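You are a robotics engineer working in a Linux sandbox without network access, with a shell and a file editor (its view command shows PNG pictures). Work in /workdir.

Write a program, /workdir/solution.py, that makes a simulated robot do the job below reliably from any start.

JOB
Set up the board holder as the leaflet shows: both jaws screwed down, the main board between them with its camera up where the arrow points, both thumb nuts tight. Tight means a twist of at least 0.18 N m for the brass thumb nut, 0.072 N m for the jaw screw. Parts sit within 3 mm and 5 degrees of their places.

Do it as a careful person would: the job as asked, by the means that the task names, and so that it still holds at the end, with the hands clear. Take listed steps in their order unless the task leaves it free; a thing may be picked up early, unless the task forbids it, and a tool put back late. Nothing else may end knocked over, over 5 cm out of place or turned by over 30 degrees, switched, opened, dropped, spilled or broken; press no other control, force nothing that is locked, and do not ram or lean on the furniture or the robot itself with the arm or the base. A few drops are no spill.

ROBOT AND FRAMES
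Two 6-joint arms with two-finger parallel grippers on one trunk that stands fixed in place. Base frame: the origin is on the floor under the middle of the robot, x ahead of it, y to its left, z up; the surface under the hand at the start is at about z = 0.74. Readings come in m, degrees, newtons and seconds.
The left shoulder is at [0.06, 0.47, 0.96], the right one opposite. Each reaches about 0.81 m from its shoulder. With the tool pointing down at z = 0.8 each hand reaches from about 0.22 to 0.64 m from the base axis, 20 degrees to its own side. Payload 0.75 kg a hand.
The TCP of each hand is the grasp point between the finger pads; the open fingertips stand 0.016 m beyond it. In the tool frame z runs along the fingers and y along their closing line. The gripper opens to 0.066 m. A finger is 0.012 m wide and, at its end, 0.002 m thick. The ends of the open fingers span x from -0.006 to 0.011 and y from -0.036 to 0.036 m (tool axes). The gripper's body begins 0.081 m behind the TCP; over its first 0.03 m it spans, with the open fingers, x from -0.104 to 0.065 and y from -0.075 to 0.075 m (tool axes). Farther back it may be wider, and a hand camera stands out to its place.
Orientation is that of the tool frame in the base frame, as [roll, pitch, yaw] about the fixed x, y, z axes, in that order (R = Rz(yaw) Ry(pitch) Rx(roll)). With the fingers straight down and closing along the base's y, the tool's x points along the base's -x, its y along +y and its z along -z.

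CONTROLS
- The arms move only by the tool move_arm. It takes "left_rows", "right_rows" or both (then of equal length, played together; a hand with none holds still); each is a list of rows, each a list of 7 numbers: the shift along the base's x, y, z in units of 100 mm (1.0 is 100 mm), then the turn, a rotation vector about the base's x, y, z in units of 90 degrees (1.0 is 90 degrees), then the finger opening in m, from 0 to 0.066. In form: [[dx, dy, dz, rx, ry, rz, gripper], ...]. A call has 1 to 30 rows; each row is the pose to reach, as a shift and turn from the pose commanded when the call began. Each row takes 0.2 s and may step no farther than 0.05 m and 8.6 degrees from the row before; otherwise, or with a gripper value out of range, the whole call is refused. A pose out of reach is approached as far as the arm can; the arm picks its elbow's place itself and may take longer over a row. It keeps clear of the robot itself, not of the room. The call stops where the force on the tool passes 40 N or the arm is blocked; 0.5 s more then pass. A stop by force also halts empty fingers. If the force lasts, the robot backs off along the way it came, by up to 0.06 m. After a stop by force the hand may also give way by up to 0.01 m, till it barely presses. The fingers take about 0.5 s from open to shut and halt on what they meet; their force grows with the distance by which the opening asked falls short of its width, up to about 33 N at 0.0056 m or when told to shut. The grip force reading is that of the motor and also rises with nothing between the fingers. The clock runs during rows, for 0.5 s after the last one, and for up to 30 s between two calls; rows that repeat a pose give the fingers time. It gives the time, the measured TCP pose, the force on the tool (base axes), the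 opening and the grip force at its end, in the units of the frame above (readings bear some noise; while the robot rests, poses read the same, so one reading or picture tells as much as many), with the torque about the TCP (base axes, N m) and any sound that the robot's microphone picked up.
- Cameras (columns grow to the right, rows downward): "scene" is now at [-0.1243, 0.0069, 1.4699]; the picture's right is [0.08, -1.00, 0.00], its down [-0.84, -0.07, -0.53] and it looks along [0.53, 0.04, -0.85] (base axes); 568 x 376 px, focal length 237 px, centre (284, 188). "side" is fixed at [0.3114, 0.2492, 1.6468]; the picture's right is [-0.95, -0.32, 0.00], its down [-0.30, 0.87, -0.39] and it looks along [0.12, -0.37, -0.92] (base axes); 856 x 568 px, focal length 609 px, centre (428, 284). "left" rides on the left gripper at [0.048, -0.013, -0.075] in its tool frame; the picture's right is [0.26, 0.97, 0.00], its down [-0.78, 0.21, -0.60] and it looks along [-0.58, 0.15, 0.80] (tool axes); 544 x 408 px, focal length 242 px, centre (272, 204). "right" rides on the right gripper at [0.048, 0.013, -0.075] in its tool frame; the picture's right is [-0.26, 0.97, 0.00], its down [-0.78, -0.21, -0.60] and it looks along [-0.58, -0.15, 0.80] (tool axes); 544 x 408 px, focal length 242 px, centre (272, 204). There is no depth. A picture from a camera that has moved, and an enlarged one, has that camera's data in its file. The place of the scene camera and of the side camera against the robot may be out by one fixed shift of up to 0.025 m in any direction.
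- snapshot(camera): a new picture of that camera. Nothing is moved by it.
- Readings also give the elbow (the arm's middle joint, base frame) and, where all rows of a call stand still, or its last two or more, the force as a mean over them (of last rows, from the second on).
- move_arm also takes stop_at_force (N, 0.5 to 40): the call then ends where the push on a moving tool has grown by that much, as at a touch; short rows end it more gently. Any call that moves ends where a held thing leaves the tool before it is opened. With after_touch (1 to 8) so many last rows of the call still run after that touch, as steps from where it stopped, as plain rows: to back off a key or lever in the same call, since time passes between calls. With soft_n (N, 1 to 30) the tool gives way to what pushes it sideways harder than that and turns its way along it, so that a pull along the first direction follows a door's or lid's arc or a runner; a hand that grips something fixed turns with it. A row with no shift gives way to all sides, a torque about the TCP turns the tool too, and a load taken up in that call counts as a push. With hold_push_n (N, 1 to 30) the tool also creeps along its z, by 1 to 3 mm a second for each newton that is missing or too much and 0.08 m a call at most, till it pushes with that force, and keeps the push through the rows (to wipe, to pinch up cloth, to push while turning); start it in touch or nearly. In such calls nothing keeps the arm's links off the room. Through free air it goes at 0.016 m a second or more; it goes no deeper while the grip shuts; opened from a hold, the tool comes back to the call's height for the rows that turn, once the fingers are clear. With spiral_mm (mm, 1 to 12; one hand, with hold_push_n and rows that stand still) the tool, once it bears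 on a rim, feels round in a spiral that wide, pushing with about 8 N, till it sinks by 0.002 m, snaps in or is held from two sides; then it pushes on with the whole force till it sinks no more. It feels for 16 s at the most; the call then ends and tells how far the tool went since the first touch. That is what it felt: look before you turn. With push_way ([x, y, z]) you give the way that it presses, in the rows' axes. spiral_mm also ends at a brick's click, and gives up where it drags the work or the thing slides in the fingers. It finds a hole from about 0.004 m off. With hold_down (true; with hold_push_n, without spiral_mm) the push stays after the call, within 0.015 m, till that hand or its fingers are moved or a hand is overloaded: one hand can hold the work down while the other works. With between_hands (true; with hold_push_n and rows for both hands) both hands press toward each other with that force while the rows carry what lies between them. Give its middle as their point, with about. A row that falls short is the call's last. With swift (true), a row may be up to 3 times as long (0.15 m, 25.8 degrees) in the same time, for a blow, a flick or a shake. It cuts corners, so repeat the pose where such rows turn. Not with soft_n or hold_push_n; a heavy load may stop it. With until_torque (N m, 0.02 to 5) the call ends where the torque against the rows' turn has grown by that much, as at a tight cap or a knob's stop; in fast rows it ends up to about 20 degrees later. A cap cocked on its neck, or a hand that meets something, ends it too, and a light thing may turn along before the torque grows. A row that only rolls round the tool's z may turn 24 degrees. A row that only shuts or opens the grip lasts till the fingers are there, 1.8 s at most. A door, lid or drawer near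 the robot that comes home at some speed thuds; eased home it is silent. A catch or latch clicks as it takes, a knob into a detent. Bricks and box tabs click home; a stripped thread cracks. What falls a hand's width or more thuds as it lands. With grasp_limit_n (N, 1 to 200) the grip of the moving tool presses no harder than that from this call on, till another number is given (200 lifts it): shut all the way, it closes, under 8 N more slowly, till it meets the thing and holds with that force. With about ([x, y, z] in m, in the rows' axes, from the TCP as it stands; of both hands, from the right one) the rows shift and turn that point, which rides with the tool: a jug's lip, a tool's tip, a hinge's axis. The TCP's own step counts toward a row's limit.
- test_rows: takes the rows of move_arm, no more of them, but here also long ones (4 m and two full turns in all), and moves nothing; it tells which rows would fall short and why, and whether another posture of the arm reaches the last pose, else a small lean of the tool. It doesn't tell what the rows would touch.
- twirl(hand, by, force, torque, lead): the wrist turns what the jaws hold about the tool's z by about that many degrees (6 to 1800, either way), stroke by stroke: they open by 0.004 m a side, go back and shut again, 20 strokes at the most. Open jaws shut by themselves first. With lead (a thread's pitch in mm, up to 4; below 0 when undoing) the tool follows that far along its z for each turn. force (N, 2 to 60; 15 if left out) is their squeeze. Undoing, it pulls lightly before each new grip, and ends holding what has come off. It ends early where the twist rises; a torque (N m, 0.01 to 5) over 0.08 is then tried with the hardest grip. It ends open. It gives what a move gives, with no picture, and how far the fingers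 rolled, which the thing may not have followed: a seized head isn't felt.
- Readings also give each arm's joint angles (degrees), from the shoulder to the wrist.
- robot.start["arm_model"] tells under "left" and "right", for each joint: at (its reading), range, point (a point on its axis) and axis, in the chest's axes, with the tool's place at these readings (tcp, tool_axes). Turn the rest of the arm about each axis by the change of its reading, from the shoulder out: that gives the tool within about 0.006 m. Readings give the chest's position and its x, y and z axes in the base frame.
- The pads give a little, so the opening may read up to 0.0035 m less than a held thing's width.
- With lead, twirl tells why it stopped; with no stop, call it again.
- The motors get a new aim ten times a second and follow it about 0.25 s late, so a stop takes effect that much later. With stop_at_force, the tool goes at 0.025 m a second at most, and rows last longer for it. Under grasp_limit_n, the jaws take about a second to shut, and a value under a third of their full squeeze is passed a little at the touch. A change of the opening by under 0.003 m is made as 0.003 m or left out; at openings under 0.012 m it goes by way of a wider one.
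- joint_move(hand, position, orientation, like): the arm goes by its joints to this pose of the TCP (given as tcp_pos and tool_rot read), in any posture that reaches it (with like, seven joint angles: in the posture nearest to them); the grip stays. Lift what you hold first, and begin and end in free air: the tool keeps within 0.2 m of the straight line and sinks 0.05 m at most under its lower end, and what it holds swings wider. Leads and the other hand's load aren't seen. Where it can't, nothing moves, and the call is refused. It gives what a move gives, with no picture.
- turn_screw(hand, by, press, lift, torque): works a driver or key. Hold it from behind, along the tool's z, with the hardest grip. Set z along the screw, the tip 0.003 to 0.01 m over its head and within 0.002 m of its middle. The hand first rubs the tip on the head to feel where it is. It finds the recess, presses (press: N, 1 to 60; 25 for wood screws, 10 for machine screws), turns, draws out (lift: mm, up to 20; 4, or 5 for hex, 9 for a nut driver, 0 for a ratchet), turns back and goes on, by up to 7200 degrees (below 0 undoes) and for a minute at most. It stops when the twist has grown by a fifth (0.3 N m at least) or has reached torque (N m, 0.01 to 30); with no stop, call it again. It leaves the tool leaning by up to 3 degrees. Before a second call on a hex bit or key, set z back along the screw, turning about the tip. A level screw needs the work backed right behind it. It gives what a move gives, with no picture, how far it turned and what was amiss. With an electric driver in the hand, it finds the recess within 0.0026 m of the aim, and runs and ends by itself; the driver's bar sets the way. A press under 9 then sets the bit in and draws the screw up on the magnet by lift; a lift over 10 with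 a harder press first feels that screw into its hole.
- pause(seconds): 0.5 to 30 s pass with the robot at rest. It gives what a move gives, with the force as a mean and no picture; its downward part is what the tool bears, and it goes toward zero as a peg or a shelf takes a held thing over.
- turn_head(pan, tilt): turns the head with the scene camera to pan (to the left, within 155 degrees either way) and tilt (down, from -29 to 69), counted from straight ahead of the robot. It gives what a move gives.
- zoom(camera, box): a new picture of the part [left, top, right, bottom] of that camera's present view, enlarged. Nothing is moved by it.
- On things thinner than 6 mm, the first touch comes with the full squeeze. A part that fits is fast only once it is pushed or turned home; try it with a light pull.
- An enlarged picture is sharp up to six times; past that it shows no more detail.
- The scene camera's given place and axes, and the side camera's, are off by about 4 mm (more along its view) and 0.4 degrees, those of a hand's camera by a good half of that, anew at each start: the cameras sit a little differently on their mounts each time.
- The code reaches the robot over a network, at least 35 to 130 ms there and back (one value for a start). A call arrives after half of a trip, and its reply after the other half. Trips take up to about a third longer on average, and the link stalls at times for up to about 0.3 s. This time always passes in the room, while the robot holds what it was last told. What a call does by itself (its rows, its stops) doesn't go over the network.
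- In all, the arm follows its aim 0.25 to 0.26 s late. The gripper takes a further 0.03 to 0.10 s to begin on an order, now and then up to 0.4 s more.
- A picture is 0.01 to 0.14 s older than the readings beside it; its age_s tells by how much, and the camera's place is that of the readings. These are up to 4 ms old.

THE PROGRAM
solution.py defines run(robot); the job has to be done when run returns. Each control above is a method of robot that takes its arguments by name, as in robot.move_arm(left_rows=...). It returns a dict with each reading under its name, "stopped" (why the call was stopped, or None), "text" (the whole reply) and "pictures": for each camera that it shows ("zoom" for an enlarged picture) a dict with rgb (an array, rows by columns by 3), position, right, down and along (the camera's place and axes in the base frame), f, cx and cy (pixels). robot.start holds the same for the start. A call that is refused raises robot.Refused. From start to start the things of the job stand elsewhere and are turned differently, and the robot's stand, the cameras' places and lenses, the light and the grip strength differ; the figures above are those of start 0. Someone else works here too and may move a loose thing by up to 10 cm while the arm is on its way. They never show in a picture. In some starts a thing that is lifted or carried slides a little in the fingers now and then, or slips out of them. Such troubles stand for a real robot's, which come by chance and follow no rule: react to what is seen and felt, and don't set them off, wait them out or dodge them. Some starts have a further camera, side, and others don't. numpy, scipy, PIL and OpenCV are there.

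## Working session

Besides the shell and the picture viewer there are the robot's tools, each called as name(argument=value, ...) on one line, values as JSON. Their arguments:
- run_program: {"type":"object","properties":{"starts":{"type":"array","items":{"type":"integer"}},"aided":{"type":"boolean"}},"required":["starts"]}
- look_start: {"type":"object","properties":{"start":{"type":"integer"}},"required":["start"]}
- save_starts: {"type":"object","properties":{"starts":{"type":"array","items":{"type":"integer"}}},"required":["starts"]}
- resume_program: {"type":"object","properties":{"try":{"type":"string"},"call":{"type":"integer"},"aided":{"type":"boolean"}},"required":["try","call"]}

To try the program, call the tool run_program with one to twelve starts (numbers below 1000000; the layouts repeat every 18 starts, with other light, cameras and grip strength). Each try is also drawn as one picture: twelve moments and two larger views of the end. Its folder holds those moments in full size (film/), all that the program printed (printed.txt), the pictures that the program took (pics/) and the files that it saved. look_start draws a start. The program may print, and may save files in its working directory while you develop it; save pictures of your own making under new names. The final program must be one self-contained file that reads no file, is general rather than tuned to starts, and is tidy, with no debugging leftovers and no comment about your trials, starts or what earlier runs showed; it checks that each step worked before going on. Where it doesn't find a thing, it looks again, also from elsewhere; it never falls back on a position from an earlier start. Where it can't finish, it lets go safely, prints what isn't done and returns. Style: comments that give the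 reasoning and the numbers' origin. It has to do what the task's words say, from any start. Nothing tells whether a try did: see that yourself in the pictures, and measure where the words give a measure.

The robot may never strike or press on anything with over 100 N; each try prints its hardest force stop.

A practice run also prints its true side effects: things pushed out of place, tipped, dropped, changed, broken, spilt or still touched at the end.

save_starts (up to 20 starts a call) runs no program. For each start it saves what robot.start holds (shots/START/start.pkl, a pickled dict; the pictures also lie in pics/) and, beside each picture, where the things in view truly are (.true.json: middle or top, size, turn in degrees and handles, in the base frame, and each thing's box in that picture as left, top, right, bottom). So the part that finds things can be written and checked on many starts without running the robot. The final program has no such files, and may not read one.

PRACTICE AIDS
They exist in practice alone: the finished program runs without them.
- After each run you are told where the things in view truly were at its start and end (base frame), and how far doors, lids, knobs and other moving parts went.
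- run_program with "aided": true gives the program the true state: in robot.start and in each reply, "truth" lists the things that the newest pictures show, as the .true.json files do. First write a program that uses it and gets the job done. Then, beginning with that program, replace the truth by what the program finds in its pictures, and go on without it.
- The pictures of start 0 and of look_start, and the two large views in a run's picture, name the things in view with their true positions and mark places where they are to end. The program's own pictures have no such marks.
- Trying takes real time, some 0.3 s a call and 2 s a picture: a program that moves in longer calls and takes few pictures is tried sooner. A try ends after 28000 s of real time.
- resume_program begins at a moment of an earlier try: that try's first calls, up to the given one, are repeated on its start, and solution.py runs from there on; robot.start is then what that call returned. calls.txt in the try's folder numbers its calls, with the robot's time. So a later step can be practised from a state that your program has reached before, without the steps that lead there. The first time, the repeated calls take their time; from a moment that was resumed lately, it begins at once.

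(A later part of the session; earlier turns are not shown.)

```bash
cd /workdir && cat src/c_parts.py src/d_arm.py
```

```text
# ----------------------------------------------------------------------------------------------
# The parts and the gripper, measured in close-ups. Each part stands on its own z = 0.
# ----------------------------------------------------------------------------------------------

TABLE = 740.0                  # height of the bench, from the task
PLATE, JAW_HIGH = 13.8, 12.0   # top of the holder's plate; thickness of a jaw
STUD_X, STUD_TOP, HOLE_X = 60.0, 41.0, 88.0
JAW_X = 69.0                   # a seated jaw's middle; its holes lie 9 inward and 19 outward of that
DECK = PLATE + JAW_HIGH        # what the board, the nuts and the screws' heads come to lie on
BRACKET = 4.0                  # height of the jaws' brackets
NUT_R, NUT_HIGH, NUT_START = 14.0, 13.0, 33.0   # it slides down its stud that far before it bites
SHANK, HEAD, SHANK_R, HEAD_R = 18.0, 4.0, 2.5, 4.5
BLOCK_HIGH, BLOCK_X, BLOCK_SEAT = 16.0, 18.0, 4.4   # the screws' tips stand that high in their block
TIP = np.array([2.5, 0.0, 16.0])   # midway between the fingertips, in the tool frame


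def holder_shape():
    """The bolted base, with x along its arrow."""
    s = Shape("holder")
    s.solids.append(Solid(corners((-104, 104), (-45, 45), (0, PLATE))))
    for k in (1, -1):
        side, end = np.array([0, k, 0]), np.array([k, 0, 0])
        # The plate's far edge counts only from over 33 degrees up; lower, the rail hides it.
        for y, z, *edge in ((44.9, PLATE, side, DARK, unit(UP + 0.65 * side), side),
                            (44.9, 0, side - UP, DARK, side), (36.65, 17.8, side, LIGHT),
                            (32.4, 17.8, -side, LIGHT, UP, -side)):
            s.line((-97, k * y, z), (97, k * y, z), *edge, n=50)
        for y0, y1 in ((-45, -14), (14, 45)):
            s.line((k * 103.9, y0, PLATE), (k * 103.9, y1, PLATE), end, DARK, UP, end)
            s.line((k * 103.9, y0, 0), (k * 103.9, y1, 0), end - UP, DARK, end)
        s.solids.append(Solid(corners((-100, 100), (k * 32, k * 36.6), (PLATE, 17.8))))
        s.circle(k * HOLE_X, 0, PLATE, 2.72, DARK)
        s.post(k * STUD_X, 0, 3, PLATE + 2, STUD_TOP - 2, LIGHT, 8)
        s.circle(k * STUD_X, 0, STUD_TOP, 2, ANY, 10)
        s.box(sorted((k * 103, k * 126)), (-12, 12), (0, 3), DARK, crease=None, foot=False, inset=2)
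        s.circle(k * 116, 0, 6.4, 4.55, LIGHT)
    s.patch([(-13.6, -4.6), (0, -4.6), (0, -11), (13.85, 0), (0, 11), (0, 4.6), (-13.6, 4.6)], 14.1, WARM)
    s.patch([(82, -44.5), (98.7, -40.9), (82, -37.3)], 14.1, WARM)
    return s


def jaw_shape():
    """A jaw, with x from its brackets toward its screw hole."""
    s = Shape("jaw", 1.5)
    s.box((-29, 29), (-30, 30), (0, JAW_HIGH), BLUE)
    s.circle(STUD_X - JAW_X, 0, JAW_HIGH, 3.5, DARK, 20)
    s.circle(HOLE_X - JAW_X, 0, JAW_HIGH, 2.9, DARK, 20)
    for k in (1, -1):
        s.solids.append(Solid(corners((-26.5, -15), (k * 15.5, k * 27), (JAW_HIGH, JAW_HIGH + BRACKET))))
    return s


def board_shape():
    """The main board, with x toward its camera: the sheet, two shields, camera, chip and socket."""
    s = Shape("board", 1.5)
    s.box((-50, 50), (-22, 22), (0, 1), GREEN, crease=None, inset=3)
    for xs, ys, top, kind in (((-30, -8), (-16, 16), 2.4, BARE), ((-4, 14), (-1, 17), 2.4, BARE),
                              ((22, 38), (-8, 8), 4.2, DARK), ((-3, 9), (-17, -6), 1.8, DARK),
                              ((-41, -35), (-12, 12), 1.5, DARK)):
        s.box(xs, ys, (1, top), kind, crease=None, foot=kind == DARK)
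    return s


def nut_shape():
    s = Shape("thumb nut", rough=0.5)
    # The knurl's ribs reach the full radius; the rims average 0.42 less.
    s.rim(NUT_HIGH, NUT_R - 0.42, 1, WARM, ANY, 56)
    s.rim(0, NUT_R - 0.42, -1, WARM, None, 56)
    s.post(0, 0, NUT_R - 0.1, 0, NUT_HIGH, WARM, 6)
    s.circle(0, 0, NUT_HIGH, 3.28, ANY, 12)
    return s


def screw_shape():
    """A screw, standing on its tip. Bright steel mirrors its surroundings, so any edge counts."""
    s = Shape("screw", rough=0.15)
    s.post(0, 0, SHANK_R, 0.5, SHANK, ANY, 16)
    s.post(0, 0, HEAD_R, SHANK, SHANK + HEAD - 1, ANY, 3)
    s.rim(SHANK, HEAD_R, -1, ANY, None, 20)
    s.circle(0, 0, SHANK + HEAD - 1, HEAD_R, ANY, 20)   # the foot of the chamfer
    s.circle(0, 0, SHANK + HEAD, 3.65, ANY, 20)         # the flat top, round the recess
    s.circle(0, 0, SHANK + HEAD, 2.87, ANY, 20)
    s.rim(0.3, SHANK_R - 0.2, -1, ANY, None, 12)
    return s


def block_shape():
    s = Shape("block", 1.5)
    s.box((-35, 35), (-14, 14), (0, BLOCK_HIGH), LIGHT, foot=False)
    return s


def finger_corners(k, opening, z):
    """Section of a finger at z, down to 26 behind its tip. The pads toe in by 5.8 degrees."""
    t = (TIP[2] - z) / 26
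    xs, ys = (-2.5 - 9.45 * t, 7.5 + 4.65 * t), opening / 2 + np.array([-0.2 + 2.65 * t, 1.5 + 12.55 * t])
    return np.array([[xs[i], k * ys[j], z] for i, j in ((0, 0), (1, 0), (1, 1), (0, 1))])


def fingers_shape(opening):
    s = Shape()
    for k in (1, -1):
        tip, root = finger_corners(k, opening, TIP[2]), finger_corners(k, opening, -10)
        faces = unit(np.cross(np.roll(tip, -1, 0) - tip, root - tip))
        faces *= np.sign(((tip - np.r_[tip, root].mean(0)) * faces).sum(1))[:, None]
        for i in range(4):
            a, b = faces[i], faces[i - 1]
            s.line(tip[i], root[i], a + b, DARK, a, b, n=24)
            s.line(tip[i], root[i], a + b, DARK, b, a, n=24)
            s.line(tip[i], tip[(i + 1) % 4], UP + a, DARK, a, UP, n=3 if i % 2 else 10)
        s.solids.append(Solid(np.r_[tip, root]))
    return s


@functools.lru_cache(None)
def gripper(opening):
    """Fingers with their roots, rail, motor and the two camera housings, in the tool frame."""
    solids = []
    for k in (1, -1):
        ys = k * (opening / 2 + np.array([4.5, 25]))
        solids.append(Solid(np.r_[finger_corners(k, opening, TIP[2]), finger_corners(k, opening, -28)]))
        solids.append(Solid(np.r_[finger_corners(k, opening, -26), corners((-28, 27), ys, (-36, -50)),
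                                  corners((-20, 20), ys, (-72,))]))
    return solids + [Solid(corners(*box)) for box in (
        ((-24, 24), (-75, 75), (-98, -72)), ((-32, 32), (-30, 30), (-200, -98)),
        ((45, 65), (-24, 24), (-90, -68)), ((-104, -50), (-24, 24), (-125, -81)))]


HOLDER, JAW, BOARD, NUT, SCREW, BLOCK = (make() for make in (
    holder_shape, jaw_shape, board_shape, nut_shape, screw_shape, block_shape))
# ----------------------------------------------------------------------------------------------
# An arm: where its hand truly is, and how to get it somewhere in spite of the joints' friction
# ----------------------------------------------------------------------------------------------

JOINTS = [0, 1, 3, 4, 5, 6]   # of the seven readings, the third belongs to no joint
OPEN = 66.0
WRIST = np.array([0.0, 0.0, -200.0])   # where the wrist's axes meet, in the tool frame
STRAIGHTEST = 12.0                     # degrees of bend that the elbow always keeps


def short(value, enough, scale):
    """A cost that grows with the square of what a value lacks."""
    return (max(0.0, enough - value) / scale) ** 2


def posture(heading, lean):
    """Tool axes for fingers that lean from straight down toward the heading and close across it."""
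    return exp(UP * heading) @ exp([0, -lean, 0]) @ np.diag([-1.0, 1.0, -1.0])


def between(A, B, mm=30.0, degrees=7.0):
    """Poses along the straight way from A to B, without A."""
    d = gap(B, A)
    n = int(np.ceil(max(norm(d[:3]) / mm, deg(norm(d[3:])) / degrees, 1e-6)))
    return [nudge(A, d * (k + 1) / n) for k in range(n)]


class Arm:
    """The readings come from the motors and miss the true hand by some mm and degrees. A Kalman
    filter learns that from each picture of the holder. Its state: six joint offsets, the shoulder's
    mounting, the hand's mounting, and a remainder that holds only near the present posture."""

    PRIOR = np.r_[rad([2.0] * 6), 15, 15, 3, rad([0.7, 0.7, 1.5]), [2.0] * 3, rad([0.4] * 3),
                  0.5, 0.5, 0.8, rad([0.15] * 3)]

    def __init__(self, bench, side):
        self.bench, self.side, self.sign, start = bench, side, 1 if side == "left" else -1, bench.robot.start
        model, chest = start["arm_model"][side], np.array(start["chest position"])
        self.zero = rad(np.array(model["at"])[JOINTS])
        self.limits = rad(np.array(model["range"])[JOINTS])
        self.points = (np.array(model["point"])[JOINTS] + chest) * 1000
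        self.axes = unit(np.array(model["axis"])[JOINTS])
        self.end = frame(Rotation.from_matrix(np.array(model["tool_axes"]).T).as_matrix(),
                         (np.array(model["tcp"]) + chest) * 1000)
        self.shoulder = self.points[1]
        self.upper, self.fore = norm(self.points[2] - self.shoulder), norm(carry(self.end, WRIST) - self.points[2])
        self.crank = np.arccos(unit(self.points[2] - self.shoulder)[2]) - self.zero[1]   # of the upper arm
        self.x, self.P = np.zeros(24), np.diag(self.PRIOR ** 2)
        self.grip, self.opening, self.held, self.q, self.parked, self.calibrated = OPEN, OPEN, None, None, False, False
        self.read(start)
        self.goal, self.lag = self.q, np.zeros(6)   # the angles last asked for; the aim's lead on them
        self.commanded = posture(yaw_of(self.told) + np.pi, 0)   # the hands begin straight down
        self.lens = View(start["pictures"][side])
        self.eye = self.told_eye = inv(self.told) @ self.lens.told   # the camera in the tool frame

    def chain(self, q):
        T, axes, points = np.eye(4), [], []
        for axis, point, angle in zip(self.axes, self.points, q - self.zero):
            axes.append(T[:3, :3] @ axis)
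            points.append(T[:3, :3] @ point + T[:3, 3])
            R = exp(axis * angle)
            T = T @ frame(R, point - R @ point)
        T = T @ self.end
        return T, np.c_[np.cross(axes, T[:3, 3] - points), axes].T

    def truly(self, q):
        T, J = self.chain(q + self.x[:6])
        return nudge(self.mount @ T @ self.hand, self.x[18:]), J

    def outline(self, T):
        """The joint angles for T in closed form, elbow up and wrist bent down; None if too far."""
        T = inv(self.mount) @ nudge(T, -self.x[18:]) @ inv(self.hand)
        x, y, z = carry(T, WRIST) - self.shoulder
        cosine = (x * x + y * y + z * z - self.upper ** 2 - self.fore ** 2) / (2 * self.upper * self.fore)
        if abs(cosine) > np.cos(rad(STRAIGHTEST)):
            return None
        waist, bend = np.arctan2(y, x), np.arccos(cosine)
        rise = np.arctan2(np.hypot(x, y), z) - np.arctan2(self.fore * np.sin(bend), self.upper + self.fore * cosine)
        M = (exp(UP * waist) @ exp([0, rise + bend, 0])).T @ T[:3, :3]
        way = self.axes[0, 2]
        return np.array([way * waist, rise - self.crank, bend + self.crank, way * np.arctan2(M[1, 2], M[0, 2]),
                         np.arccos(np.clip(M[2, 2], -1, 1)), way * np.arctan2(M[2, 1], -M[2, 0])]) - self.x[:6]

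    def strain(self, q):
        """What a posture costs: nothing well inside the arm's range, endless beyond it."""
        if q is None:
            return np.inf
        spare = deg(np.minimum(q - self.limits[:, 0], self.limits[:, 1] - q))
        bend, forearm, pitch = deg([q[2] + self.x[2] - self.crank, q[3], q[4]])
        if spare[1] < 1.5 or spare[3:].min() < 6 or pitch < 18 or abs(forearm) > 115:
            return np.inf
        return (short(spare[1], 7, 4) + short(spare[3:].min(), 20, 12) + short(bend, 36, 14)
                + short(pitch, 40, 16) + 0.5 * (forearm / 90) ** 2)

    @staticmethod
    def solve(forward, T, q):
        for _ in range(12):
            F, J = forward(q)
            miss = gap(T, F)
            if norm(miss[:3]) < 0.02 and norm(miss[3:]) < 1e-4:
                break
            step = np.linalg.lstsq(J, miss, rcond=1e-6)[0]
            q = q + step * min(1, 0.2 / np.abs(step).max())
        return q

    def joints(self, T):
        """The joint angles that truly put the hand at T; at the end of the reach it leans a little."""
        tip = carry(T, TIP)
        axis = unit(np.cross(T[:3, 2], tip - self.shoulder))
        for lean in rad(np.arange(0, 8, 0.1)):
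            leaning = frame(exp(axis * lean), tip) @ shift(*-tip) @ T
            q = self.outline(leaning)
            if q is not None and (np.abs(np.clip(q, *self.limits.T) - q) < 0.02).all():
                return self.solve(self.truly, leaning, q)
        raise Trouble("a pose is out of the %s arm's reach" % self.side)

    def read(self, reply):
        side = self.side
        self.width, self.squeeze = reply[side + "_gripper_width"] * 1000, reply[side + "_grasp_force"]
        self.torque = np.array(reply[side + "_wrist_torque"])
        self.take(frame(Rotation.from_euler("xyz", reply[side + "_tool_rot"], degrees=True).as_matrix(),
                        np.array(reply[side + "_tcp_pos"]) * 1000),
                  rad(np.array(reply[side + "_joint angles"])[JOINTS]))

    def take(self, told, angles):
        # The pose is read more finely than the angles are, so the angles are taken from it.
        q = self.solve(self.chain, told, angles)
        if self.q is not None:
            keep = np.exp(-deg(norm(q - self.q)) / 40)
            self.x[18:] *= keep
            self.P[18:] *= keep
            self.P[:, 18:] *= keep
            self.P[18:, 18:] += np.diag(self.PRIOR[18:] ** 2) * (1 - keep ** 2)
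        self.told, self.q = told, q
        self.update()

    def update(self):
        self.mount = nudge(shift(*self.shoulder), self.x[6:12]) @ shift(*-self.shoulder)
        self.hand = nudge(np.eye(4), self.x[12:18])
        self.pose = self.truly(self.q)[0]
        if self.held:
            self.held.pose = self.pose @ self.hold

    def sensitivity(self, point):
        """How the state moves and turns the hand, told about a point."""
        T, J = self.truly(self.q)
        H = np.hstack([J, about(self.shoulder, T[:3, 3]), np.kron(np.eye(2), T[:3, :3]), np.eye(6)])
        return about(T[:3, 3], point) @ H

    def learn(self, seen, place):
        """Takes in the fit of a thing whose place is known."""
        x0 = self.x.copy()
        for _ in range(2):
            camera = self.pose @ self.eye
            turn = np.kron(np.eye(2), camera[:3, :3])
            noise = turn @ np.linalg.inv(seen.info + spread(30, 0.5)) @ turn.T
            H = self.sensitivity(place[:3, 3])
            gain = self.P @ H.T @ np.linalg.inv(H @ self.P @ H.T + noise)
            self.x = x0 + gain @ (gap(place, camera @ seen.pose) + H @ (self.x - x0))
            self.update()
        self.P = self.P - gain @ H @ self.P

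    def play(self, q):
        """Friction holds a joint still while its aim moves within this half width, as measured by
        small steps to and fro. The shoulder's grows with the load, that is with the reach."""
        reach = norm((carry(self.chain(q)[0], WRIST) - self.shoulder)[:2])
        return rad([0.17, 0.00195 * reach, 0.4, 0.05, 0.15, 0.13])

    def send(self, aims, grips, **options):
        """Sends the motors' aims as rows, filled in so that none steps too far. Rows count from
        the commanded pose, which the hand sags from; that sag is kept, turning with the waist."""
        aim, steps = self.goal + self.lag, []
        start = last = frame(self.commanded, self.chain(aim)[0][:3, 3])
        sag, waist = log(self.commanded @ self.chain(aim)[0][:3, :3].T), aim[0]

        def command(q):
            return nudge(self.chain(q)[0], np.r_[0, 0, 0, exp(self.axes[0] * (q[0] - waist)) @ sag])

        for to, grip in zip(aims, np.broadcast_to(self.grip if grips is None else grips, len(aims))):
            d = gap(command(to), last)
            n = int(max(norm(d[:3]) / 45, deg(norm(d[3:])) / 8)) + 1
            steps += [(command(aim + (to - aim) * (k + 1) / n), grip) for k in range(n)]
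            aim, last = to, steps[-1][0]
        for k in range(0, len(steps), 30):
            rows = [[*(gap(T, start) / np.repeat([100, np.pi / 2], 3)), grip / 1000] for T, grip in steps[k:k + 30]]
            start, self.grip = steps[k:k + 30][-1]
            reply = self.bench.call("move_arm", **{self.side + "_rows": np.array(rows).tolist()}, **options)
            self.commanded = (self.told if reply["stopped"] else start)[:3, :3]
            if reply["stopped"]:
                break
        return reply

    def drive(self, angles, grips=None, pressing=False, **options):
        """One call through these joint angles. A joint that turns back has its aim taken across its
        play. In free air the move starts from where the arm is; when pressing, from where it was
        last sent, since what it falls short by is then the push."""
        if not pressing:
            self.goal = self.q
        q, lag, aims = self.goal, self.lag, []
        for to in angles:
            moves = ((to - q) * lag > 0) | (np.abs(to - q) > rad([0.03, 0.08, 0.1, 0.1, 0.1, 0.1]))
            q, lag = np.where(moves, to, q), np.where(moves, np.sign(to - q) * self.play(to), lag)
            aims.append(q + lag)
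        reply = self.send(aims, grips, **options)
        self.goal, self.lag = (self.q, 0 * lag) if reply["stopped"] else (q, lag)
        return reply

    def pinch(self, grip, **options):
        """Only the fingers move; such a row lasts till they are there."""
        return self.send([self.goal + self.lag], grip, **options)

    def ease(self):
        """Takes the push away, so that the hand doesn't spring when it lets go."""
        self.send([self.q], None)
        self.goal, self.lag = self.q, 0 * self.lag

    def follow(self, poses, grips=None, pressing=False, **options):
        return self.drive([self.joints(T) for T in poses], grips, pressing, **options)

    def go(self, *stations, grip=None, pressing=False, **options):
        poses = [self.truly(self.goal)[0] if pressing else self.pose]
        for T in stations:
            poses += between(poses[-1], T)
        return self.follow(poses[1:], grip, pressing, **options)

    def creep(self, T, point):
        """A short step that brings this point of the tool to where T has it. Turns of under half a
        degree are left out, as they only stir the joints."""
        if norm(gap(T, self.pose)[3:]) < rad(0.5):
            T = shift(*(carry(T, point) - carry(self.pose, point))) @ self.pose
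        return self.go(T)

    def press(self, *step):
        """Shifts the aim, whether or not the hand has followed it so far."""
        return self.go(shift(*step) @ self.truly(self.goal)[0], pressing=True)

    def sway(self, way, point):
        """Shifts a point of the tool sideways by the wrist alone, which leaves the push on it as it is."""
        T, J = self.truly(self.q)
        J = (about(T[:3, 3], carry(T, point)) @ J)[:2, 3:5]
        step = np.r_[0, 0, 0, np.linalg.solve(J.T @ J + 900 * np.eye(2), J.T @ way), 0]
        return self.drive([self.goal + step / 2, self.goal + step], pressing=True)
```

```bash
cd /workdir && cat src/e_bench.py src/f_survey.py
```

```text
# ----------------------------------------------------------------------------------------------
# The bench: what lies where, and looking at it
# ----------------------------------------------------------------------------------------------

AGREE = 0.68   # share of a shape's edges that must show; a right fit has 0.75 to 1, a wrong one 0.5


class Thing:
    def __init__(self, shape, pose, base=None):
        self.shape, self.pose, self.base = shape, pose, base   # base: the thing that it stands in

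    @property
    def middle(self):
        return carry(self.pose, self.shape.solids[0].middle)


def reaches(view, mm, distance):
    """Shrinking searches, in pixels, that begin with so many mm at this distance."""
    first = max(4.0, mm * view.f / distance)
    return np.geomspace(first, 2, int(np.log2(first)) + 2).round()


def zoom_box(lens, P, size):
    """The box of a picture that holds so many mm round P (camera axes); None for all of it."""
    scale = np.clip(lens.size[1] / lens.f * P[2] / size, 1, 6)
    half = lens.size / scale / 2
    middle = np.clip(lens.pixel(P), half, lens.size - half)
    return np.r_[middle - half, middle + half].round().astype(int).tolist() if scale > 1.15 else None


class Bench:
    def __init__(self, robot):
        self.robot, self.holder = robot, None
        self.fitted, self.loose, self.clutter = [], [], []   # on the holder; to be fetched; in the way
        self.arms = [Arm(self, side) for side in ("left", "right")]
        self.head, self.head_shift = None, np.eye(4)

    @property
    def things(self):
        return [self.holder] * bool(self.holder) + self.fitted + self.loose + self.clutter

    def call(self, control, **arguments):
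        try:
            reply = getattr(self.robot, control)(**arguments)
        except self.robot.Refused as refusal:
            raise Trouble("a call was refused: %s" % refusal) from None
        for arm in self.arms if "left_tcp_pos" in reply else ():
            arm.read(reply)
        return reply

    def shoot(self, camera, box):
        if box is None:
            return View(self.call("snapshot", camera=camera)["pictures"][camera])
        return View(self.call("zoom", camera=camera, box=box)["pictures"]["zoom"])

    def picture(self, arm, point=None, size=0.0):
        """What a hand's camera sees (or without arm, the head's), enlarged round the point."""
        if arm is None:
            P = carry(inv(self.head_shift @ self.head.told), point)
            view = self.shoot("scene", zoom_box(self.head, P, size))
            view.told = self.head_shift @ view.told
            return view
        view = self.shoot(arm.side, None if point is None else
                          zoom_box(arm.lens, carry(inv(arm.pose @ arm.eye), point), size))
        arm.take(view.told @ inv(arm.told_eye), arm.q)   # it may have crept since its last move
        view.arm = arm
        # The fingers' roots are modelled too large, to be safe from knocks.
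        view.blockers = [(solid, inv(arm.eye), margin)
                         for solid, margin in zip(gripper(round(arm.width)), (0.5, -3, 0.5, -3))]
        return view

    def hiders(self, view, but):
        back = inv(view.camera)
        return [(solid, back @ thing.pose, 1.2) for thing in [self.holder, *self.fitted, *self.loose]
                if thing and thing is not but for solid in thing.shape.solids]

    def register(self, view, span=0):
        """Fits the holder in a hand's picture and teaches the arm by it. Tells whether it fitted."""
        arm, place = view.arm, self.holder.pose
        guess, hiders = inv(view.camera) @ place, self.hiders(view, self.holder)
        H = np.kron(np.eye(2), view.camera[:3, :3].T) @ arm.sensitivity(place[:3, 3])
        prior = guess, np.linalg.inv(4 * H @ arm.P @ H.T)
        if span:
            seen = seek(view, HOLDER, guess, span, prior, hiders)
        else:
            seen = fit(view, HOLDER, guess, reaches(view, 3.0, 110), prior, hiders)
        good = seen.share > AGREE and seen.count > 50
        if good:
            arm.learn(seen, place)
        return good

    def match(self, view, thing, mm, turn, wide=0.0, axes=None, pose=None):
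        """Fits a thing that lies within about so many mm and radians, along and about these axes,
        of where it is thought to be; with wide, it is first sought that many mm around."""
        back, pose = inv(view.camera), thing.pose if pose is None else pose
        guess, hiders = back @ pose, self.hiders(view, thing)
        axes = back @ (shift(*pose[:3, 3]) if axes is None else axes)
        lever = about(guess[:3, 3], axes[:3, 3])
        prior, distance = (guess, lever.T @ spread(mm, turn, axes[:3, :3]) @ lever), max(guess[2, 3], 60)
        if wide:
            seen = seek(view, thing.shape, guess, min(120, wide * view.f / distance), prior, hiders)
        else:
            seen = fit(view, thing.shape, guess, reaches(view, 1.5 * np.max(mm), distance), prior, hiders)
        seen.view, seen.place, seen.good = view, view.camera @ seen.pose, seen.share > AGREE and seen.count > 20
        return seen

    def recognise(self, view, thing, guesses, mm, turn, axes=None):
        """The best fit from several guesses at a thing's pose."""
        return max((self.match(view, thing, mm, turn, axes=axes, pose=guess) for guess in guesses),
                   key=lambda seen: seen.share * seen.count)
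# ----------------------------------------------------------------------------------------------
# The survey: coloured patches in a view from above, each checked by fitting its shape
# ----------------------------------------------------------------------------------------------

AREA = (150.0, 950.0), (-560.0, 480.0)   # the bench in front of the robot, in x and y
CELL = 2.0                               # mm a pixel of the chart
LEAFLET_LEAN, LEAFLET_HIGH = rad(25), 310.0
COUNT = {JAW: 2, SCREW: 2, BOARD: 1, NUT: 2, BLOCK: 1}
LYING = np.arctan((HEAD_R - SHANK_R) / SHANK)   # a lying screw rests on its head's rim and its tip


def disc(mm):
    return cv2.getStructuringElement(cv2.MORPH_ELLIPSE, (2 * round(mm / CELL) + 1,) * 2)


def opened(mask, mm):
    return cv2.morphologyEx(mask.astype(np.uint8), cv2.MORPH_OPEN, disc(mm)) > 0


def prism(xy, high):
    s = Shape()
    hull = np.float32([xy - 1, xy + 1, xy + (1, -1)]).reshape(-1, 2)
    s.solids.append(Solid([[*p, z] for p in cv2.boxPoints(cv2.minAreaRect(hull)) for z in (TABLE, TABLE + high)]))
    return Thing(s, np.eye(4))


def lying(x, y, toward):
    """The pose of a screw that lies with its middle at x, y and its head toward this bearing."""
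    return flat(x, y, TABLE + 3.7, toward) @ frame(exp([0, np.pi / 2 - LYING, 0])) @ shift(z=-(SHANK + HEAD) / 2)


class Chart:
    """A picture redrawn as from straight above. Its colours are counted against the grey mat's,
    fitted as a smooth surface, so that neither the light nor the camera's colour cast matters."""

    def __init__(self, view):
        self.view, self.level = view, TABLE + 6
        x, y = np.meshgrid(*(np.arange(*ends, CELL) for ends in AREA))
        P = carry(inv(view.camera), np.stack([x, y, 0 * x + self.level], -1))
        self.open = view.shows(P.reshape(-1, 3)).reshape(x.shape)
        shade = np.log(view.colour(view.pixel(P)) + 8)
        u, v = (x - 500) / 400, y / 400
        terms = np.stack([u ** 0, u, v, u * u, u * v, v * v], -1)
        mat = np.median(shade[self.open & (np.abs(x - 460) < 130) & (np.abs(y + 30) < 330)], 0) + 0 * shade
        for near in (0.16, 0.12, 0.1, 0.1):
            bare = self.largest(self.open & (norm(shade - mat, axis=-1) < near * np.sqrt(3))
                                & (np.ptp(shade - mat, axis=-1) < 0.1))
            mat = terms @ np.linalg.lstsq(terms[bare][::7], shade[bare][::7], rcond=None)[0]
        self.mat = np.zeros(x.shape, np.uint8)
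        cv2.fillConvexPoly(self.mat, cv2.convexHull(np.argwhere(bare)[:, ::-1].astype(np.int32)), 1)
        ratio, inside = np.exp(shade - mat), cv2.erode(self.mat, disc(4)) > 0
        r, g, b = np.moveaxis(ratio / ratio.sum(-1, keepdims=True), -1, 0)
        light = ratio.mean(-1).astype(np.float32)
        self.gold = (r - b > 0.2) & (g - b > 0.1) & (cv2.dilate(self.mat, disc(60)) > 0)
        self.blue, self.green, self.red, self.white, self.dark = (mask & inside for mask in (
            b - r > 0.2, (2 * g - r - b > 0.13) & (g > b), (r - g > 0.2) & (g - b < 0.1),
            (light > 1.08) & (np.abs(r - b) < 0.1), light < 0.62))
        self.glint = np.abs(light - cv2.medianBlur(cv2.medianBlur(light, 5), 5)) * inside

    @staticmethod
    def largest(mask):
        _, labels, stats, _ = cv2.connectedComponentsWithStats(opened(mask, 4).astype(np.uint8))
        if len(stats) < 2:
            raise Trouble("the mat isn't in view")
        return labels == 1 + stats[1:, cv2.CC_STAT_AREA].argmax()

    @staticmethod
    def cells(xy):
        """The rows and columns of points of the chart."""
        return tuple(((xy - [AREA[0][0], AREA[1][0]]) / CELL).round().astype(np.int32).T[::-1])

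    def patches(self, mask, least, most, close=0.0):
        """The x, y of the pixels of each patch with an area in this range, the largest first."""
        mask = cv2.morphologyEx((mask & self.open).astype(np.uint8), cv2.MORPH_CLOSE, disc(close))
        _, labels, stats, _ = cv2.connectedComponentsWithStats(mask)
        areas = stats[:, cv2.CC_STAT_AREA] * CELL ** 2
        return [np.argwhere(labels == k)[:, ::-1] * CELL + [AREA[0][0], AREA[1][0]]
                for k in np.argsort(-areas) if k and least < areas[k] < most]

    def raised(self, xy, z):
        """Where points of the chart truly are if they lie at the height z."""
        eye = self.view.camera[:3, 3]
        return eye[:2] + (xy - eye[:2]) * (eye[2] - z) / (eye[2] - self.level)

    def cover(self, thing, margin):
        """Takes what a known thing hides out of the search."""
        eye, mask = self.view.camera[:3, 3], np.zeros(self.open.shape, np.uint8)
        for solid in thing.shape.solids:
            P = carry(thing.pose, solid.points)
            xy = eye[:2] + (P[:, :2] - eye[:2]) * (eye[2] - self.level) / np.maximum(eye[2] - P[:, 2:], 30)
            cv2.fillConvexPoly(mask, cv2.convexHull(np.column_stack(self.cells(xy)[::-1])), 1)
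        self.open &= cv2.dilate(mask, disc(margin)) == 0


def extent(xy):
    """The middle of a patch and the bearing of its long sides."""
    box = cv2.boxPoints(cv2.minAreaRect(xy.astype(np.float32)))
    along = max(box[1] - box[0], box[2] - box[1], key=norm)
    return box.mean(0), np.arctan2(along[1], along[0])


class Surveyor(Bench):
    leaflet = None

    def overview(self, pan, tilt):
        self.call("turn_head", pan=pan, tilt=tilt)
        self.head = self.shoot("scene", None)
        return Chart(self.picture(None, np.array([450, -40, TABLE]), 700))

    def find_holder(self, chart):
        """The holder is the dark plate with an orange arrow on it. Its fit also tells how far the
        head's camera is off in height; its place then defines the frame that all else goes by."""
        around = cv2.blur(chart.dark.astype(np.float32), (30, 30)) > 0.5
        for xy in chart.patches(chart.gold & around, 120, 700):
            x, y = chart.raised(xy.mean(0), TABLE + PLATE)
            holder, view = Thing(HOLDER, None), self.picture(None, np.array([x, y, TABLE]), 220)
            guesses = [flat(x, y, TABLE, yaw) for yaw in rad(np.arange(0, 360, 10))]
            seen = self.recognise(view, holder, guesses, (10, 10, 15), (0.007, 0.007, 0.1))
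            if seen.good:
                self.head_shift = shift(z=TABLE - seen.place[2, 3]) @ self.head_shift
                self.holder = Thing(HOLDER, flat(*seen.place[:2, 3], TABLE, yaw_of(seen.place)))
                return True
        return False

    def find_leaflet(self, chart):
        """The leaflet is the big white patch behind the holder; its near edge stands on the bench."""
        for xy in chart.patches(opened(chart.white, 2), 1e4, 1e6, 6):
            hull = cv2.approxPolyDP(cv2.convexHull(xy.astype(np.float32)), 6, True)[:, 0]
            a, b = max(zip(hull, np.roll(hull, -1, 0)), key=lambda e: e[0][1] - e[1][1] - abs(e[0][0] - e[1][0]))
            a, b = chart.raised(np.array([a, b]), TABLE)
            if norm(a - b) > 150 and abs((a + b)[1] / 2 - self.holder.pose[1, 3]) < 250:
                s, half = Shape(), norm(a - b) / 2 + 5
                back, top = LEAFLET_HIGH * np.sin(LEAFLET_LEAN), LEAFLET_HIGH * np.cos(LEAFLET_LEAN)
                s.solids.append(Solid([[x, y, z] for x, z in ((-3, 0), (back, top), (back + 40, 0)) for y in (-half, half)]))
                self.leaflet = Thing(s, flat(*(a + b) / 2, TABLE, np.arctan2(b[0] - a[0], a[1] - b[1])))
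                return True
        return False

    @staticmethod
    def guesses(shape, chart, xy):
        """Poses to start a fit from, for a patch; and by how many mm and radians they may be off."""
        middle, bearing = extent(xy)
        x, y = chart.raised(middle, TABLE + (4 if shape is SCREW else shape.solids[0].middle[2]))
        round_about, level = rad(np.arange(0, 360, 15)), ((5, 5, 2), (0.01, 0.01, 0.15))
        if shape is JAW:
            return [flat(x, y, TABLE, yaw) for yaw in round_about], *level
        if shape is BOARD:   # flat on the mat, on its 11 mm rest, or propped up against that
            return [flat(*chart.raised(middle, TABLE + z), TABLE + z, bearing + yaw) @ frame(exp([rad(roll), 0, 0]))
                    for yaw in (0, np.pi) for z, roll in ((0, 0), (11, 0), (7, 17), (7, -17))], (6, 6, 4), (0.15,) * 3
        if shape is SCREW:
            return [lying(x + dx, y + dy, yaw) for yaw in round_about
                    for dx, dy in ((0, 0), (4, 0), (-4, 0), (0, 4), (0, -4))], (2, 2, 1), (0.02, 0.02, 0.15)
        return [flat(x + dx, y, TABLE, bearing + yaw) for dx in (-5, 0, 5)
                for yaw in ((-0.15, 0, 0.15) if shape is BLOCK else (0,))], *level

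    def identify(self, chart, shape, patches, wanted):
        """Looks closely at each patch; the best fits join the loose things."""
        found = []
        for xy in patches if wanted > 0 else ():
            guesses, mm, turn = self.guesses(shape, chart, xy)
            thing = Thing(shape, guesses[0])
            view = self.picture(chart.view.arm, thing.middle, 150)
            seen = self.recognise(view, thing, guesses, mm, turn)
            thing.pose = seen.place
            filled = self.holes(view, thing) if shape is BLOCK else []
            if seen.share > 0.6 and filled is not None:
                found.append((seen.share, thing, filled))
        for _, thing, filled in sorted(found, key=lambda entry: -entry[0])[:wanted]:
            self.loose += [thing] + [Thing(SCREW, thing.pose @ shift(x, 0, BLOCK_SEAT), thing) for x in filled]
            chart.cover(thing, 3)

    @staticmethod
    def holes(view, block):
        """Which of the block's holes have a screw; None if it has no holes, as the board's rest."""
        def light(x, z):
            P = np.vstack([ring(x, 0, z, r) for r in (0.7, 2, 3.3)])
            return view.colour(view.pixel(carry(inv(view.camera) @ block.pose, P))[None]).sum(-1)
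        white, places = np.median(light(0, BLOCK_HIGH)), (-BLOCK_X, BLOCK_X)
        if all(light(x, BLOCK_HIGH).min() < 0.7 * white for x in places):
            return [x for x in places if (light(x, BLOCK_SEAT + SHANK + HEAD) < 0.8 * white).mean() > 0.2]

    def search(self, chart, shape, wanted):
        """Looks for loose parts of a shape among the patches of their colour and size (in mm2)."""
        if shape is SCREW:   # a lying one; the mat is plain, so anything small that stands out may be it
            patches = [xy for xy in chart.patches(chart.glint > 0.09, 16, 500, 4) if np.ptp(xy, axis=0).max() < 36]
            patches.sort(key=lambda xy: -chart.glint[chart.cells(xy)].sum())
        else:   # the board's green is cut up by its shields, so wider gaps are closed
            patches = chart.patches(*{JAW: (chart.blue, 1200, 6000, 6), NUT: (chart.gold, 250, 1500, 2),
                                      BOARD: (chart.green, 1000, 7000, 18), BLOCK: (chart.white, 900, 4500, 6)}[shape])
        self.identify(chart, shape, patches[:4], wanted - sum(thing.shape is shape for thing in self.fitted + self.loose))

    def survey(self, chart):
        """Finds the loose parts anew, and what else lies about."""
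        self.loose = [thing for thing in self.loose if thing.base in [self.holder, *self.fitted]]
        self.clutter, self.mat = [self.leaflet], chart.mat
        for thing in self.things:
            chart.cover(thing, 3)
        for shape in (JAW, NUT, BOARD, BLOCK):
            self.search(chart, shape, COUNT[shape])
        # The driver stays where it is: a red and black handle 34 thick, with a bright shaft.
        thick = opened(chart.red | chart.dark, 6)
        for xy in chart.patches(chart.red | chart.dark | (chart.glint > 0.12), 900, 6000, 4):
            cells, xy = chart.cells(xy), chart.raised(xy, TABLE + 17)
            if chart.red[cells].any() and thick[cells].any():
                self.clutter += [prism(xy[thick[cells]], 34), prism(xy, 19)]
        self.clutter += [prism(xy, 11) for xy in chart.patches(chart.white, 150, 3000, 4)]
        for thing in self.clutter:
            chart.cover(thing, 3)
        self.search(chart, SCREW, COUNT[SCREW])
```

```bash
cd /workdir && cat src/g_plan.py src/i_job.py
```

```text
# ----------------------------------------------------------------------------------------------
# Planning: which arm takes a part how, so that both ends of its way are in reach and clear
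# ----------------------------------------------------------------------------------------------

CARRY = 60.0   # parts travel this high: just over the studs, so that one that slips out falls little
HEADINGS = rad(np.arange(-180, 180, 15))
LEANS = rad([0, 10, 20, 28, 35, 41, 47, -15, -28, -36, -43])


def lifted(T, mm):
    return shift(z=mm) @ T


def lowest(solids, T):
    return min(carry(T, solid.points)[:, 2].min() for solid in solids)


def pinch_pose(x, y, low, high, heading, lean):
    """The tool pose with the fingers' lowest corner at the height low, and with the middle of what
    they cover from there up to high at x, y."""
    R = posture(0, lean)
    root, tip = finger_corners(1, 0, -10), finger_corners(1, 0, TIP[2])
    path = np.array([root[0], tip[0], tip[1], root[1]]) @ R.T
    edge = np.vstack([np.linspace(a, b, 50) for a, b in zip(path, path[1:])])
    bottom = edge[:, 2].min()
    covered = edge[edge[:, 2] < bottom + 0.7 * (high - low), 0]
    return flat(x, y, low, heading) @ frame(R, (-(covered.min() + covered.max()) / 2, 0, -bottom))


class Grasp:
    """The tool's pose on a part, the part's width there, the opening to come in with, and a cost."""

    def __init__(self, pose, width, opening, cost=0.0):
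        self.pose, self.width, self.opening, self.cost = pose, width, opening, cost


@functools.lru_cache(None)
def grasps(shape):
    quarters = [(k * np.pi / 2, k % 2) for k in range(4)]
    if shape is JAW:
        # By its upper half, to stay over the rails. Reach is gained by taking it off its middle, and
        # askew by less than the pads' friction angle.
        ways = [(0, 0, 0)] + [(lean, back, 0) for lean in LEANS[1:] for back in (0, 10, 20)]
        ways += [(lean, 16, skew) for lean in LEANS if abs(lean) > 0.4 for skew in rad([-11, 11])]
        return [Grasp(flat(0, 0, 0, heading) @ pinch_pose(-back * np.sign(lean), 0, 6, JAW_HIGH, skew, lean),
                      60 - 2 * odd + bool(skew), OPEN, (back / 20) ** 2 - 0.3 * odd + (4 - 2 * odd) * bool(skew))
                for heading, odd in quarters for lean, back, skew in ways]
    if shape is BOARD:   # by its camera block, since the sheet is too thin to pinch off the mat
        return [Grasp(pinch_pose(30, 0, 1, 4.2, heading, lean), 16, 26 - 2 * odd, 0.8 * odd + (lean / 0.6) ** 2)
                for heading, odd in quarters for lean in LEANS]
    if shape is NUT:
        return [Grasp(pinch_pose(0, 0, 5, NUT_HIGH, 0, lean), 2 * NUT_R, 40) for lean in LEANS]
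    steep = rad([52, 65, 80, 95, 110, 125])   # for a screw that lies
    return [Grasp(frame(posture(0, lean), UP * (SHANK + 1.5)) @ shift(*UP * depth - TIP), 2 * HEAD_R, 19)
            for leans, depth in ((LEANS, 4), (steep, 2.5), (-steep, 2.5)) for lean in leans]


def aliases(shape, pose):
    """The poses that a round part might as well be said to have."""
    if shape not in (NUT, SCREW):
        return [pose]
    if tilt_of(pose) < 0.5:
        return [flat(*pose[:3, 3], heading) for heading in HEADINGS]
    axis = pose[:3, 2]
    level = unit(np.cross(UP, axis))
    return [frame(np.c_[np.cross(k * level, axis), k * level, axis], pose[:3, 3]) for k in (1, -1)]


class Seat:
    """Where a part is to go. Its point meets the mouth of the seat so far (entry) over its final
    pose. The mouth belongs to the guide; a seat on the mat has none. A screw is let go well inside
    its hole and slides down the rest (slack) by itself."""

    def __init__(self, shape, pose, guide=None, entry=0.0, point=(0, 0, 0), cost=0.0):
        self.pose, self.guide, self.entry, self.point, self.cost = pose, guide, entry, np.array(point, float), cost
        self.slack = 5.0 if shape is SCREW and guide else 0.0
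        self.poses = aliases(shape, lifted(pose, self.slack))


class Planner(Surveyor):
    def room(self, T, opening, but=None):
        """How near the fingers, and how near the rest of the gripper, come to anything."""
        solids = gripper(round(opening))
        fingers, body = solids[0:3:2], solids[1:4:2] + solids[4:]
        tips = lowest(fingers, T)
        near, far = 6.0 if tips > TABLE - 0.5 else 0.0, min(20.0, lowest(body, T) - TABLE)
        for thing in self.things:
            if thing is not but and far > 0:
                beside = [s for s in thing.shape.solids if carry(thing.pose, s.points)[:, 2].max() > tips + 0.5]
                near = clearance(fingers, T, beside, thing.pose, near)
                far = clearance(body, T, thing.shape.solids, thing.pose, far)
        return near, far

    def effort(self, arm, T, opening, thing, quick=False):
        """What it costs to work at T: strain, lean, a grazing view of the fingertips, little room."""
        cost = arm.strain(arm.outline(T))
        if cost < np.inf:
            sight = deg(np.arcsin(unit(carry(T, arm.eye[:3, 3]) - carry(T, TIP))[2]))
            cost += (0.2 * arm.strain(arm.outline(lifted(T, CARRY))) + (1 + T[2, 2]) * 4 + short(sight, 40, 16)
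                     + short(90 - sight, 22 * (thing.shape is SCREW), 5))
        if cost < np.inf and not quick:
            near, far = self.room(T, opening, thing)
            near = 6.0 if thing.shape is BOARD else near   # these fingers stay within its outline
            cost += np.inf if near < 0.7 or far < 3 else short(near, 5, 2) + short(far, 16, 5)
        return cost

    def options(self, thing, poses, quick=False):
        """For each arm and grasp, the cost and the pose of the best of these poses."""
        table = {}
        for arm in self.arms:
            for grasp in grasps(thing.shape):
                rough = [self.effort(arm, pose @ grasp.pose, grasp.opening, thing, True) for pose in poses]
                best = np.inf, poses[0]
                for k in np.argsort(rough):
                    if rough[k] >= best[0]:
                        break
                    cost = rough[k] if quick else self.effort(arm, poses[k] @ grasp.pose, grasp.opening, thing)
                    best = min(best, (cost, poses[k]), key=lambda entry: entry[0])
                table[arm, grasp] = best
        return table

    @staticmethod
    def pair(take, put):
        """The cheapest arm and grasp for a way from one table of options to another."""
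        arm, grasp = min(take, key=lambda key: take[key][0] + put[key][0] + key[1].cost)
        return take[arm, grasp][0] + put[arm, grasp][0] + grasp.cost, arm, grasp, take[arm, grasp][1]

    def way_in(self, arm, seat):
        """The cost and the final pose of the best way to seat the part as it sits in the fingers."""
        costs = [self.effort(arm, pose @ inv(arm.hold), arm.opening, arm.held) for pose in seat.poses]
        return min(costs), lifted(seat.poses[np.argmin(costs)], -seat.slack)

    def spots(self, thing):
        """Free places on the mat, the roomiest first."""
        mat, found = cv2.erode(self.mat, disc(50)), []
        solids = [(s, inv(other.pose)) for other in self.things if other is not thing for s in other.shape.solids]
        for xy in corners(np.arange(250, 620, 20), np.arange(-260, 261, 20), (TABLE + 2,)):
            free = min(s.distance(carry(back, xy)) for s, back in solids) - thing.shape.solids[0].radius
            if mat[Chart.cells(xy[:2])] and free > 10:
                found.append((-min(free, 40), norm(xy[:2] - (380, 0)), xy[:2]))
        spots = []
        for _, _, xy in sorted(found, key=lambda entry: entry[:2]):
            if all(norm(xy - other) > 55 for other in spots):
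                spots.append(xy)
        return spots[:12]

    def halts(self, thing):
        """Seats at which a part may be put down to be taken anew, by the other hand if need be."""
        shape, yaws = thing.shape, (0,) if thing.shape is NUT else HEADINGS[::2]
        seats = [Seat(shape, lying(x, y, yaw) if shape is SCREW else flat(x, y, TABLE, yaw), cost=3 + 2 * (shape is SCREW))
                 for x, y in self.spots(thing) for yaw in yaws]
        for jaw in self.fitted if shape is SCREW else ():
            if jaw.shape is JAW and not self.screw_in(jaw, thing):
                seats.append(self.hole(jaw, 3))
        return seats

    def screw_in(self, jaw, but=None):
        mouth = carry(jaw.pose, (HOLE_X - JAW_X, 0, JAW_HIGH))
        return any(thing.shape is SCREW and thing is not but and norm(thing.middle - mouth) < 12 for thing in self.things)

    def hole(self, jaw, cost=0.0):
        """A screw slides down its hole till its tip is 0.8 into the plate."""
        x = np.sign((inv(self.holder.pose) @ jaw.pose)[0, 3]) * HOLE_X
        return Seat(SCREW, self.holder.pose @ shift(x, 0, PLATE - 0.8), jaw, JAW_HIGH + 0.8, cost=cost)

    def plan(self, things, seat):
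        """The part to take and the first leg of its way to the seat: arm, grasp, pose and seat."""
        ways = []
        for thing in things:
            take, put = self.options(thing, aliases(thing.shape, thing.pose)), self.options(thing, seat.poses)
            cost, *leg = self.pair(take, put)
            ways.append((cost, thing, *leg, seat, take, put))
        for _, thing, *_, take, put in list(ways) if min(way[0] for way in ways) > 7 else ():
            def through(halt, quick):
                there = self.options(thing, halt.poses, quick)
                cost, *leg = self.pair(take, there)
                return cost + halt.cost + self.pair(there, put)[0], thing, *leg, halt
            halts = sorted(self.halts(thing), key=lambda halt: through(halt, True)[0])
            ways += [through(halt, False) for halt in halts[:8]]
        best = min(ways, key=lambda way: way[0])
        if best[0] == np.inf:
            raise Trouble("no hand can take it there")
        self.note("plan", best[0], best[2].side, best[3].width, best[5] is seat)
        return best[1:6]

    def sweep(self, thing, low, high, opening):
        """The arm, lean and falling headings for turning a part: half a turn if the arm allows it.
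        A leaning hand has to swing round the part, which makes for shorter strokes."""
        ways, headings = [], rad(np.arange(350, -190, -10))
        for arm in self.arms:
            for lean in LEANS:
                poses = [pinch_pose(*thing.pose[:2, 3], low, high, heading, lean) for heading in headings[:36]]
                costs = np.array([self.effort(arm, T, opening, thing) for T in poses] * 2)
                rolls = np.array([arm.outline(T)[5] if cost < np.inf else 0 for T, cost in zip(poses, costs)] * 2)
                for first in range(36):
                    for last in range(first + 3, first + 19):
                        run = slice(first, last + 1)
                        if np.abs(np.diff(rolls[run])).max() < 1:
                            cost = (costs[run].mean() + costs[run].max()) / 2 + 30 / (last - first)
                            ways.append((cost, arm, lean, headings[first], headings[last]))
        best = min(ways, key=lambda way: way[0])
        if best[0] == np.inf:
            raise Trouble("no hand can turn it")
        self.note("sweep", best[0], best[1].side, deg(best[2:]))
        return best[1:]

    def route(self, arm, T):
        """Joint angles from here to T, with the shoulder raised on the way as far as is needed."""
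        def room(q):
            hand = arm.truly(q)[0]
            loads = [(gripper(round(arm.grip if arm.held is None else arm.width)), hand)]
            loads += [(arm.held.shape.solids, hand @ arm.hold)] if arm.held else []
            return min([lowest(solids, pose) - TABLE for solids, pose in loads]
                       + [clearance(solids, pose, thing.shape.solids, thing.pose)
                          for solids, pose in loads for thing in self.things if thing is not arm.held])

        start, end = arm.q, arm.joints(T)
        need = min(13.0, room(start) - 3, room(end) - 3)
        along = np.linspace(0, 1, int(np.max(deg(np.abs(end - start)) / (4, 4, 4, 7, 7, 7))) + 3)[1:]
        along = (along + (1 - np.cos(np.pi * along)) / 2) / 2   # gently off and gently to rest
        for lift in rad([0, 4, 8, 14, 22, 32]):
            path = start + np.outer(along, end - start)
            path[:, 1] -= lift * np.sin(np.pi * along) ** 2 / np.maximum(np.sin(np.pi * along), 1e-9) ** 1.3
            if all(room(q) >= need for q in path):
                return list(path)
        raise Trouble("the %s arm finds no free way" % arm.side)

    def note(self, *words, **more):
        pass


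# ----------------------------------------------------------------------------------------------
# The job, in the leaflet's order
# ----------------------------------------------------------------------------------------------

# Each step is a part and the end of the holder that it goes to: 1 where the arrow points, or -1.
STEPS = [(JAW, -1), (JAW, 1), (SCREW, 1), (SCREW, -1), (BOARD, 0), (NUT, -1), (NUT, 1)]
GAZES = [(0, 52), (-14, 46), (14, 58), (0, 40)]   # the head's pan and tilt, in degrees


class Job(Hands):
    def __init__(self, robot):
        super().__init__(robot)
        self.todo = list(STEPS)

    def look_round(self, shape):
        """The loose parts of a shape. It looks with the head first, then with each hand's camera."""
        def found():
            return [thing for thing in self.loose if thing.shape is shape]

        for arm in self.arms:
            self.park(arm)
        for gaze in GAZES:
            chart = self.overview(*gaze)
            if self.holder is None and self.find_holder(chart):
                chart = self.overview(*gaze)
            if self.holder and (self.leaflet or self.find_leaflet(chart)):
                self.survey(chart)
                self.note("survey", [(thing.shape.name, thing.middle.round()) for thing in self.loose])
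                if found():
                    return found()
        if not self.leaflet:
            raise Trouble("the holder and its leaflet aren't in view")
        for arm in self.arms:
            self.ready(arm)
            for y in (200, 0, -130):
                self.scan(arm, shape, self.holder.pose[:3, 3] + (0, arm.sign * y, 0))
                if found():
                    return found()
        raise Trouble("no loose %s is in view" % shape.name)

    def scan(self, arm, shape, point):
        """Searches the mat round a point from above, where the head can't see behind the holder."""
        poses = self.outlooks(arm, point, 230, rad([0, 40, -40, 80, -80]))
        if poses:
            self.travel(arm, poses[0], OPEN)
            chart = Chart(self.picture(arm))
            for thing in self.things:
                chart.cover(thing, 1)
            for kind in (BLOCK, SCREW) if shape is SCREW else (shape,):
                self.search(chart, kind, COUNT[kind])

    def seat(self, shape, end):
        H = self.holder.pose
        if shape is JAW:
            return Seat(JAW, H @ flat(end * JAW_X, 0, PLATE, np.pi * (end < 0)), self.holder,
                        STUD_TOP - PLATE, (STUD_X - JAW_X, 0, 0))
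        if shape is SCREW:
            return self.hole(max(self.fitted[:2], key=lambda jaw: end * (inv(H) @ jaw.pose)[0, 3]))
        if shape is BOARD:
            return Seat(BOARD, H @ shift(z=DECK), self.holder, BRACKET)
        return Seat(NUT, H @ shift(end * STUD_X, 0, NUT_START), self.holder, STUD_TOP - NUT_START)

    def sits(self, arm, thing, seat):
        """Looks whether the part that was let go sits as it should. If it lies askew, it stays a
        loose part, to be taken again; if it isn't there, it has to be searched for."""
        shape = thing.shape
        due = flat(*seat.pose[:3, 3], yaw_of(thing.pose)) if shape in (SCREW, NUT) else seat.pose
        for _ in range(2):
            seen = self.gauge(arm, thing, due, 1.5, 0.04)
            if seen.good:
                break
            arm.go(lifted(arm.pose, 20))
        else:
            raise Trouble("it isn't to be seen in its place")
        thing.pose, thing.base = seen.place, seat.guide
        # Sideways and upward in mm, and tilt in degrees. A jaw on a rail tilts by 3.8 degrees and a
        # board on a bracket by 2.3; the jaw's screw hole has to lie over the plate's.
        aside, high, tilt = {JAW: (1.1, 1.6, 2.2), BOARD: (2.5, 1.2, 1.9), NUT: (1.6, 3.5, 7), SCREW: (1.8, 6, 8)}[shape]
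        point = (HOLE_X - JAW_X, 0, 0) if shape is JAW else (0, 0, 0)
        off = carry(seen.place, point) - carry(due, point)
        if norm(off[:2]) > aside or off[2] > high or deg(tilt_of(seen.place)) > tilt:
            raise Trouble("it sits askew")
        thing.pose = flat(*seen.place[:2, 3], due[2, 3], yaw_of(seen.place)) if shape is JAW else due

    def leg(self, shape, seat):
        """Takes a loose part to the seat and returns it, or only to a halt if no hand reaches both."""
        things = self.look_round(shape)
        mounted = [thing for thing in things if thing.base in [self.holder, *self.fitted]]
        if mounted or shape is not SCREW:   # the one that is on the holder already, or on the seat's side
            things = [max(mounted or things, key=lambda thing: thing.pose[1, 3] * (seat.pose - self.holder.pose)[1, 3])]
        thing, arm, grasp, pose, to = self.plan(things, seat)
        while not arm.calibrated:
            self.calibrate(arm)
            thing, arm, grasp, pose, to = self.plan(things, seat)
        thing.pose = pose
        self.pick(arm, thing, grasp)
        self.put(arm, to)
        self.let_go(arm)
        if to.guide:
            self.sits(arm, thing, to)
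        if to is seat:
            self.loose.remove(thing)
            self.fitted.append(thing)
            return thing

    def recover(self):
        """Lays down on the mat whatever a hand holds, and gets the hands clear."""
        for arm in self.arms:
            if arm.held:
                halts = [halt for halt in self.halts(arm.held) if not halt.guide]
                self.put(arm, min(halts, key=lambda halt: self.way_in(arm, halt)[0]))
                self.let_go(arm)
            elif arm.grip == 0:
                self.let_go(arm)
            self.rise(arm)

    def persist(self, what, step, tries):
        """Repeats a step, clearing up after each mishap, till it gives a result."""
        for _ in range(tries):
            try:
                self.recover()
                result = step()
                if result:
                    return result
            except Trouble as trouble:
                print("The %s: %s." % (what, trouble))
        raise Trouble("the %s can't be done" % what)

    def tighten(self, thing):
        Turning(self, thing).tighten()
        return True

    def mount(self, shape, end):
        thing = self.persist(shape.name, lambda: self.leg(shape, self.seat(shape, end)), 12)
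        if shape in (SCREW, NUT):
            self.persist(shape.name, lambda: self.tighten(thing), 3)

    def finish(self):
        try:
            while self.todo:
                self.mount(*self.todo[0])
                self.todo.pop(0)
        except Trouble as trouble:
            print("Giving up, as %s. Not done: %s." % (trouble, ", ".join(shape.name for shape, _ in self.todo)))
        for arm in self.arms:
            try:
                self.persist("clearing away", lambda: self.park(arm) or True, 3)
            except Trouble:
                print("The %s arm isn't parked." % arm.side)

    def work(self):
        for arm in self.arms:
            self.find_fingers(arm, arm.lens, (24, 12, 6, 3, 2))
        self.persist("first look", lambda: self.look_round(JAW), 2)
        self.finish()


def run(robot):
    Job(robot).work()
```

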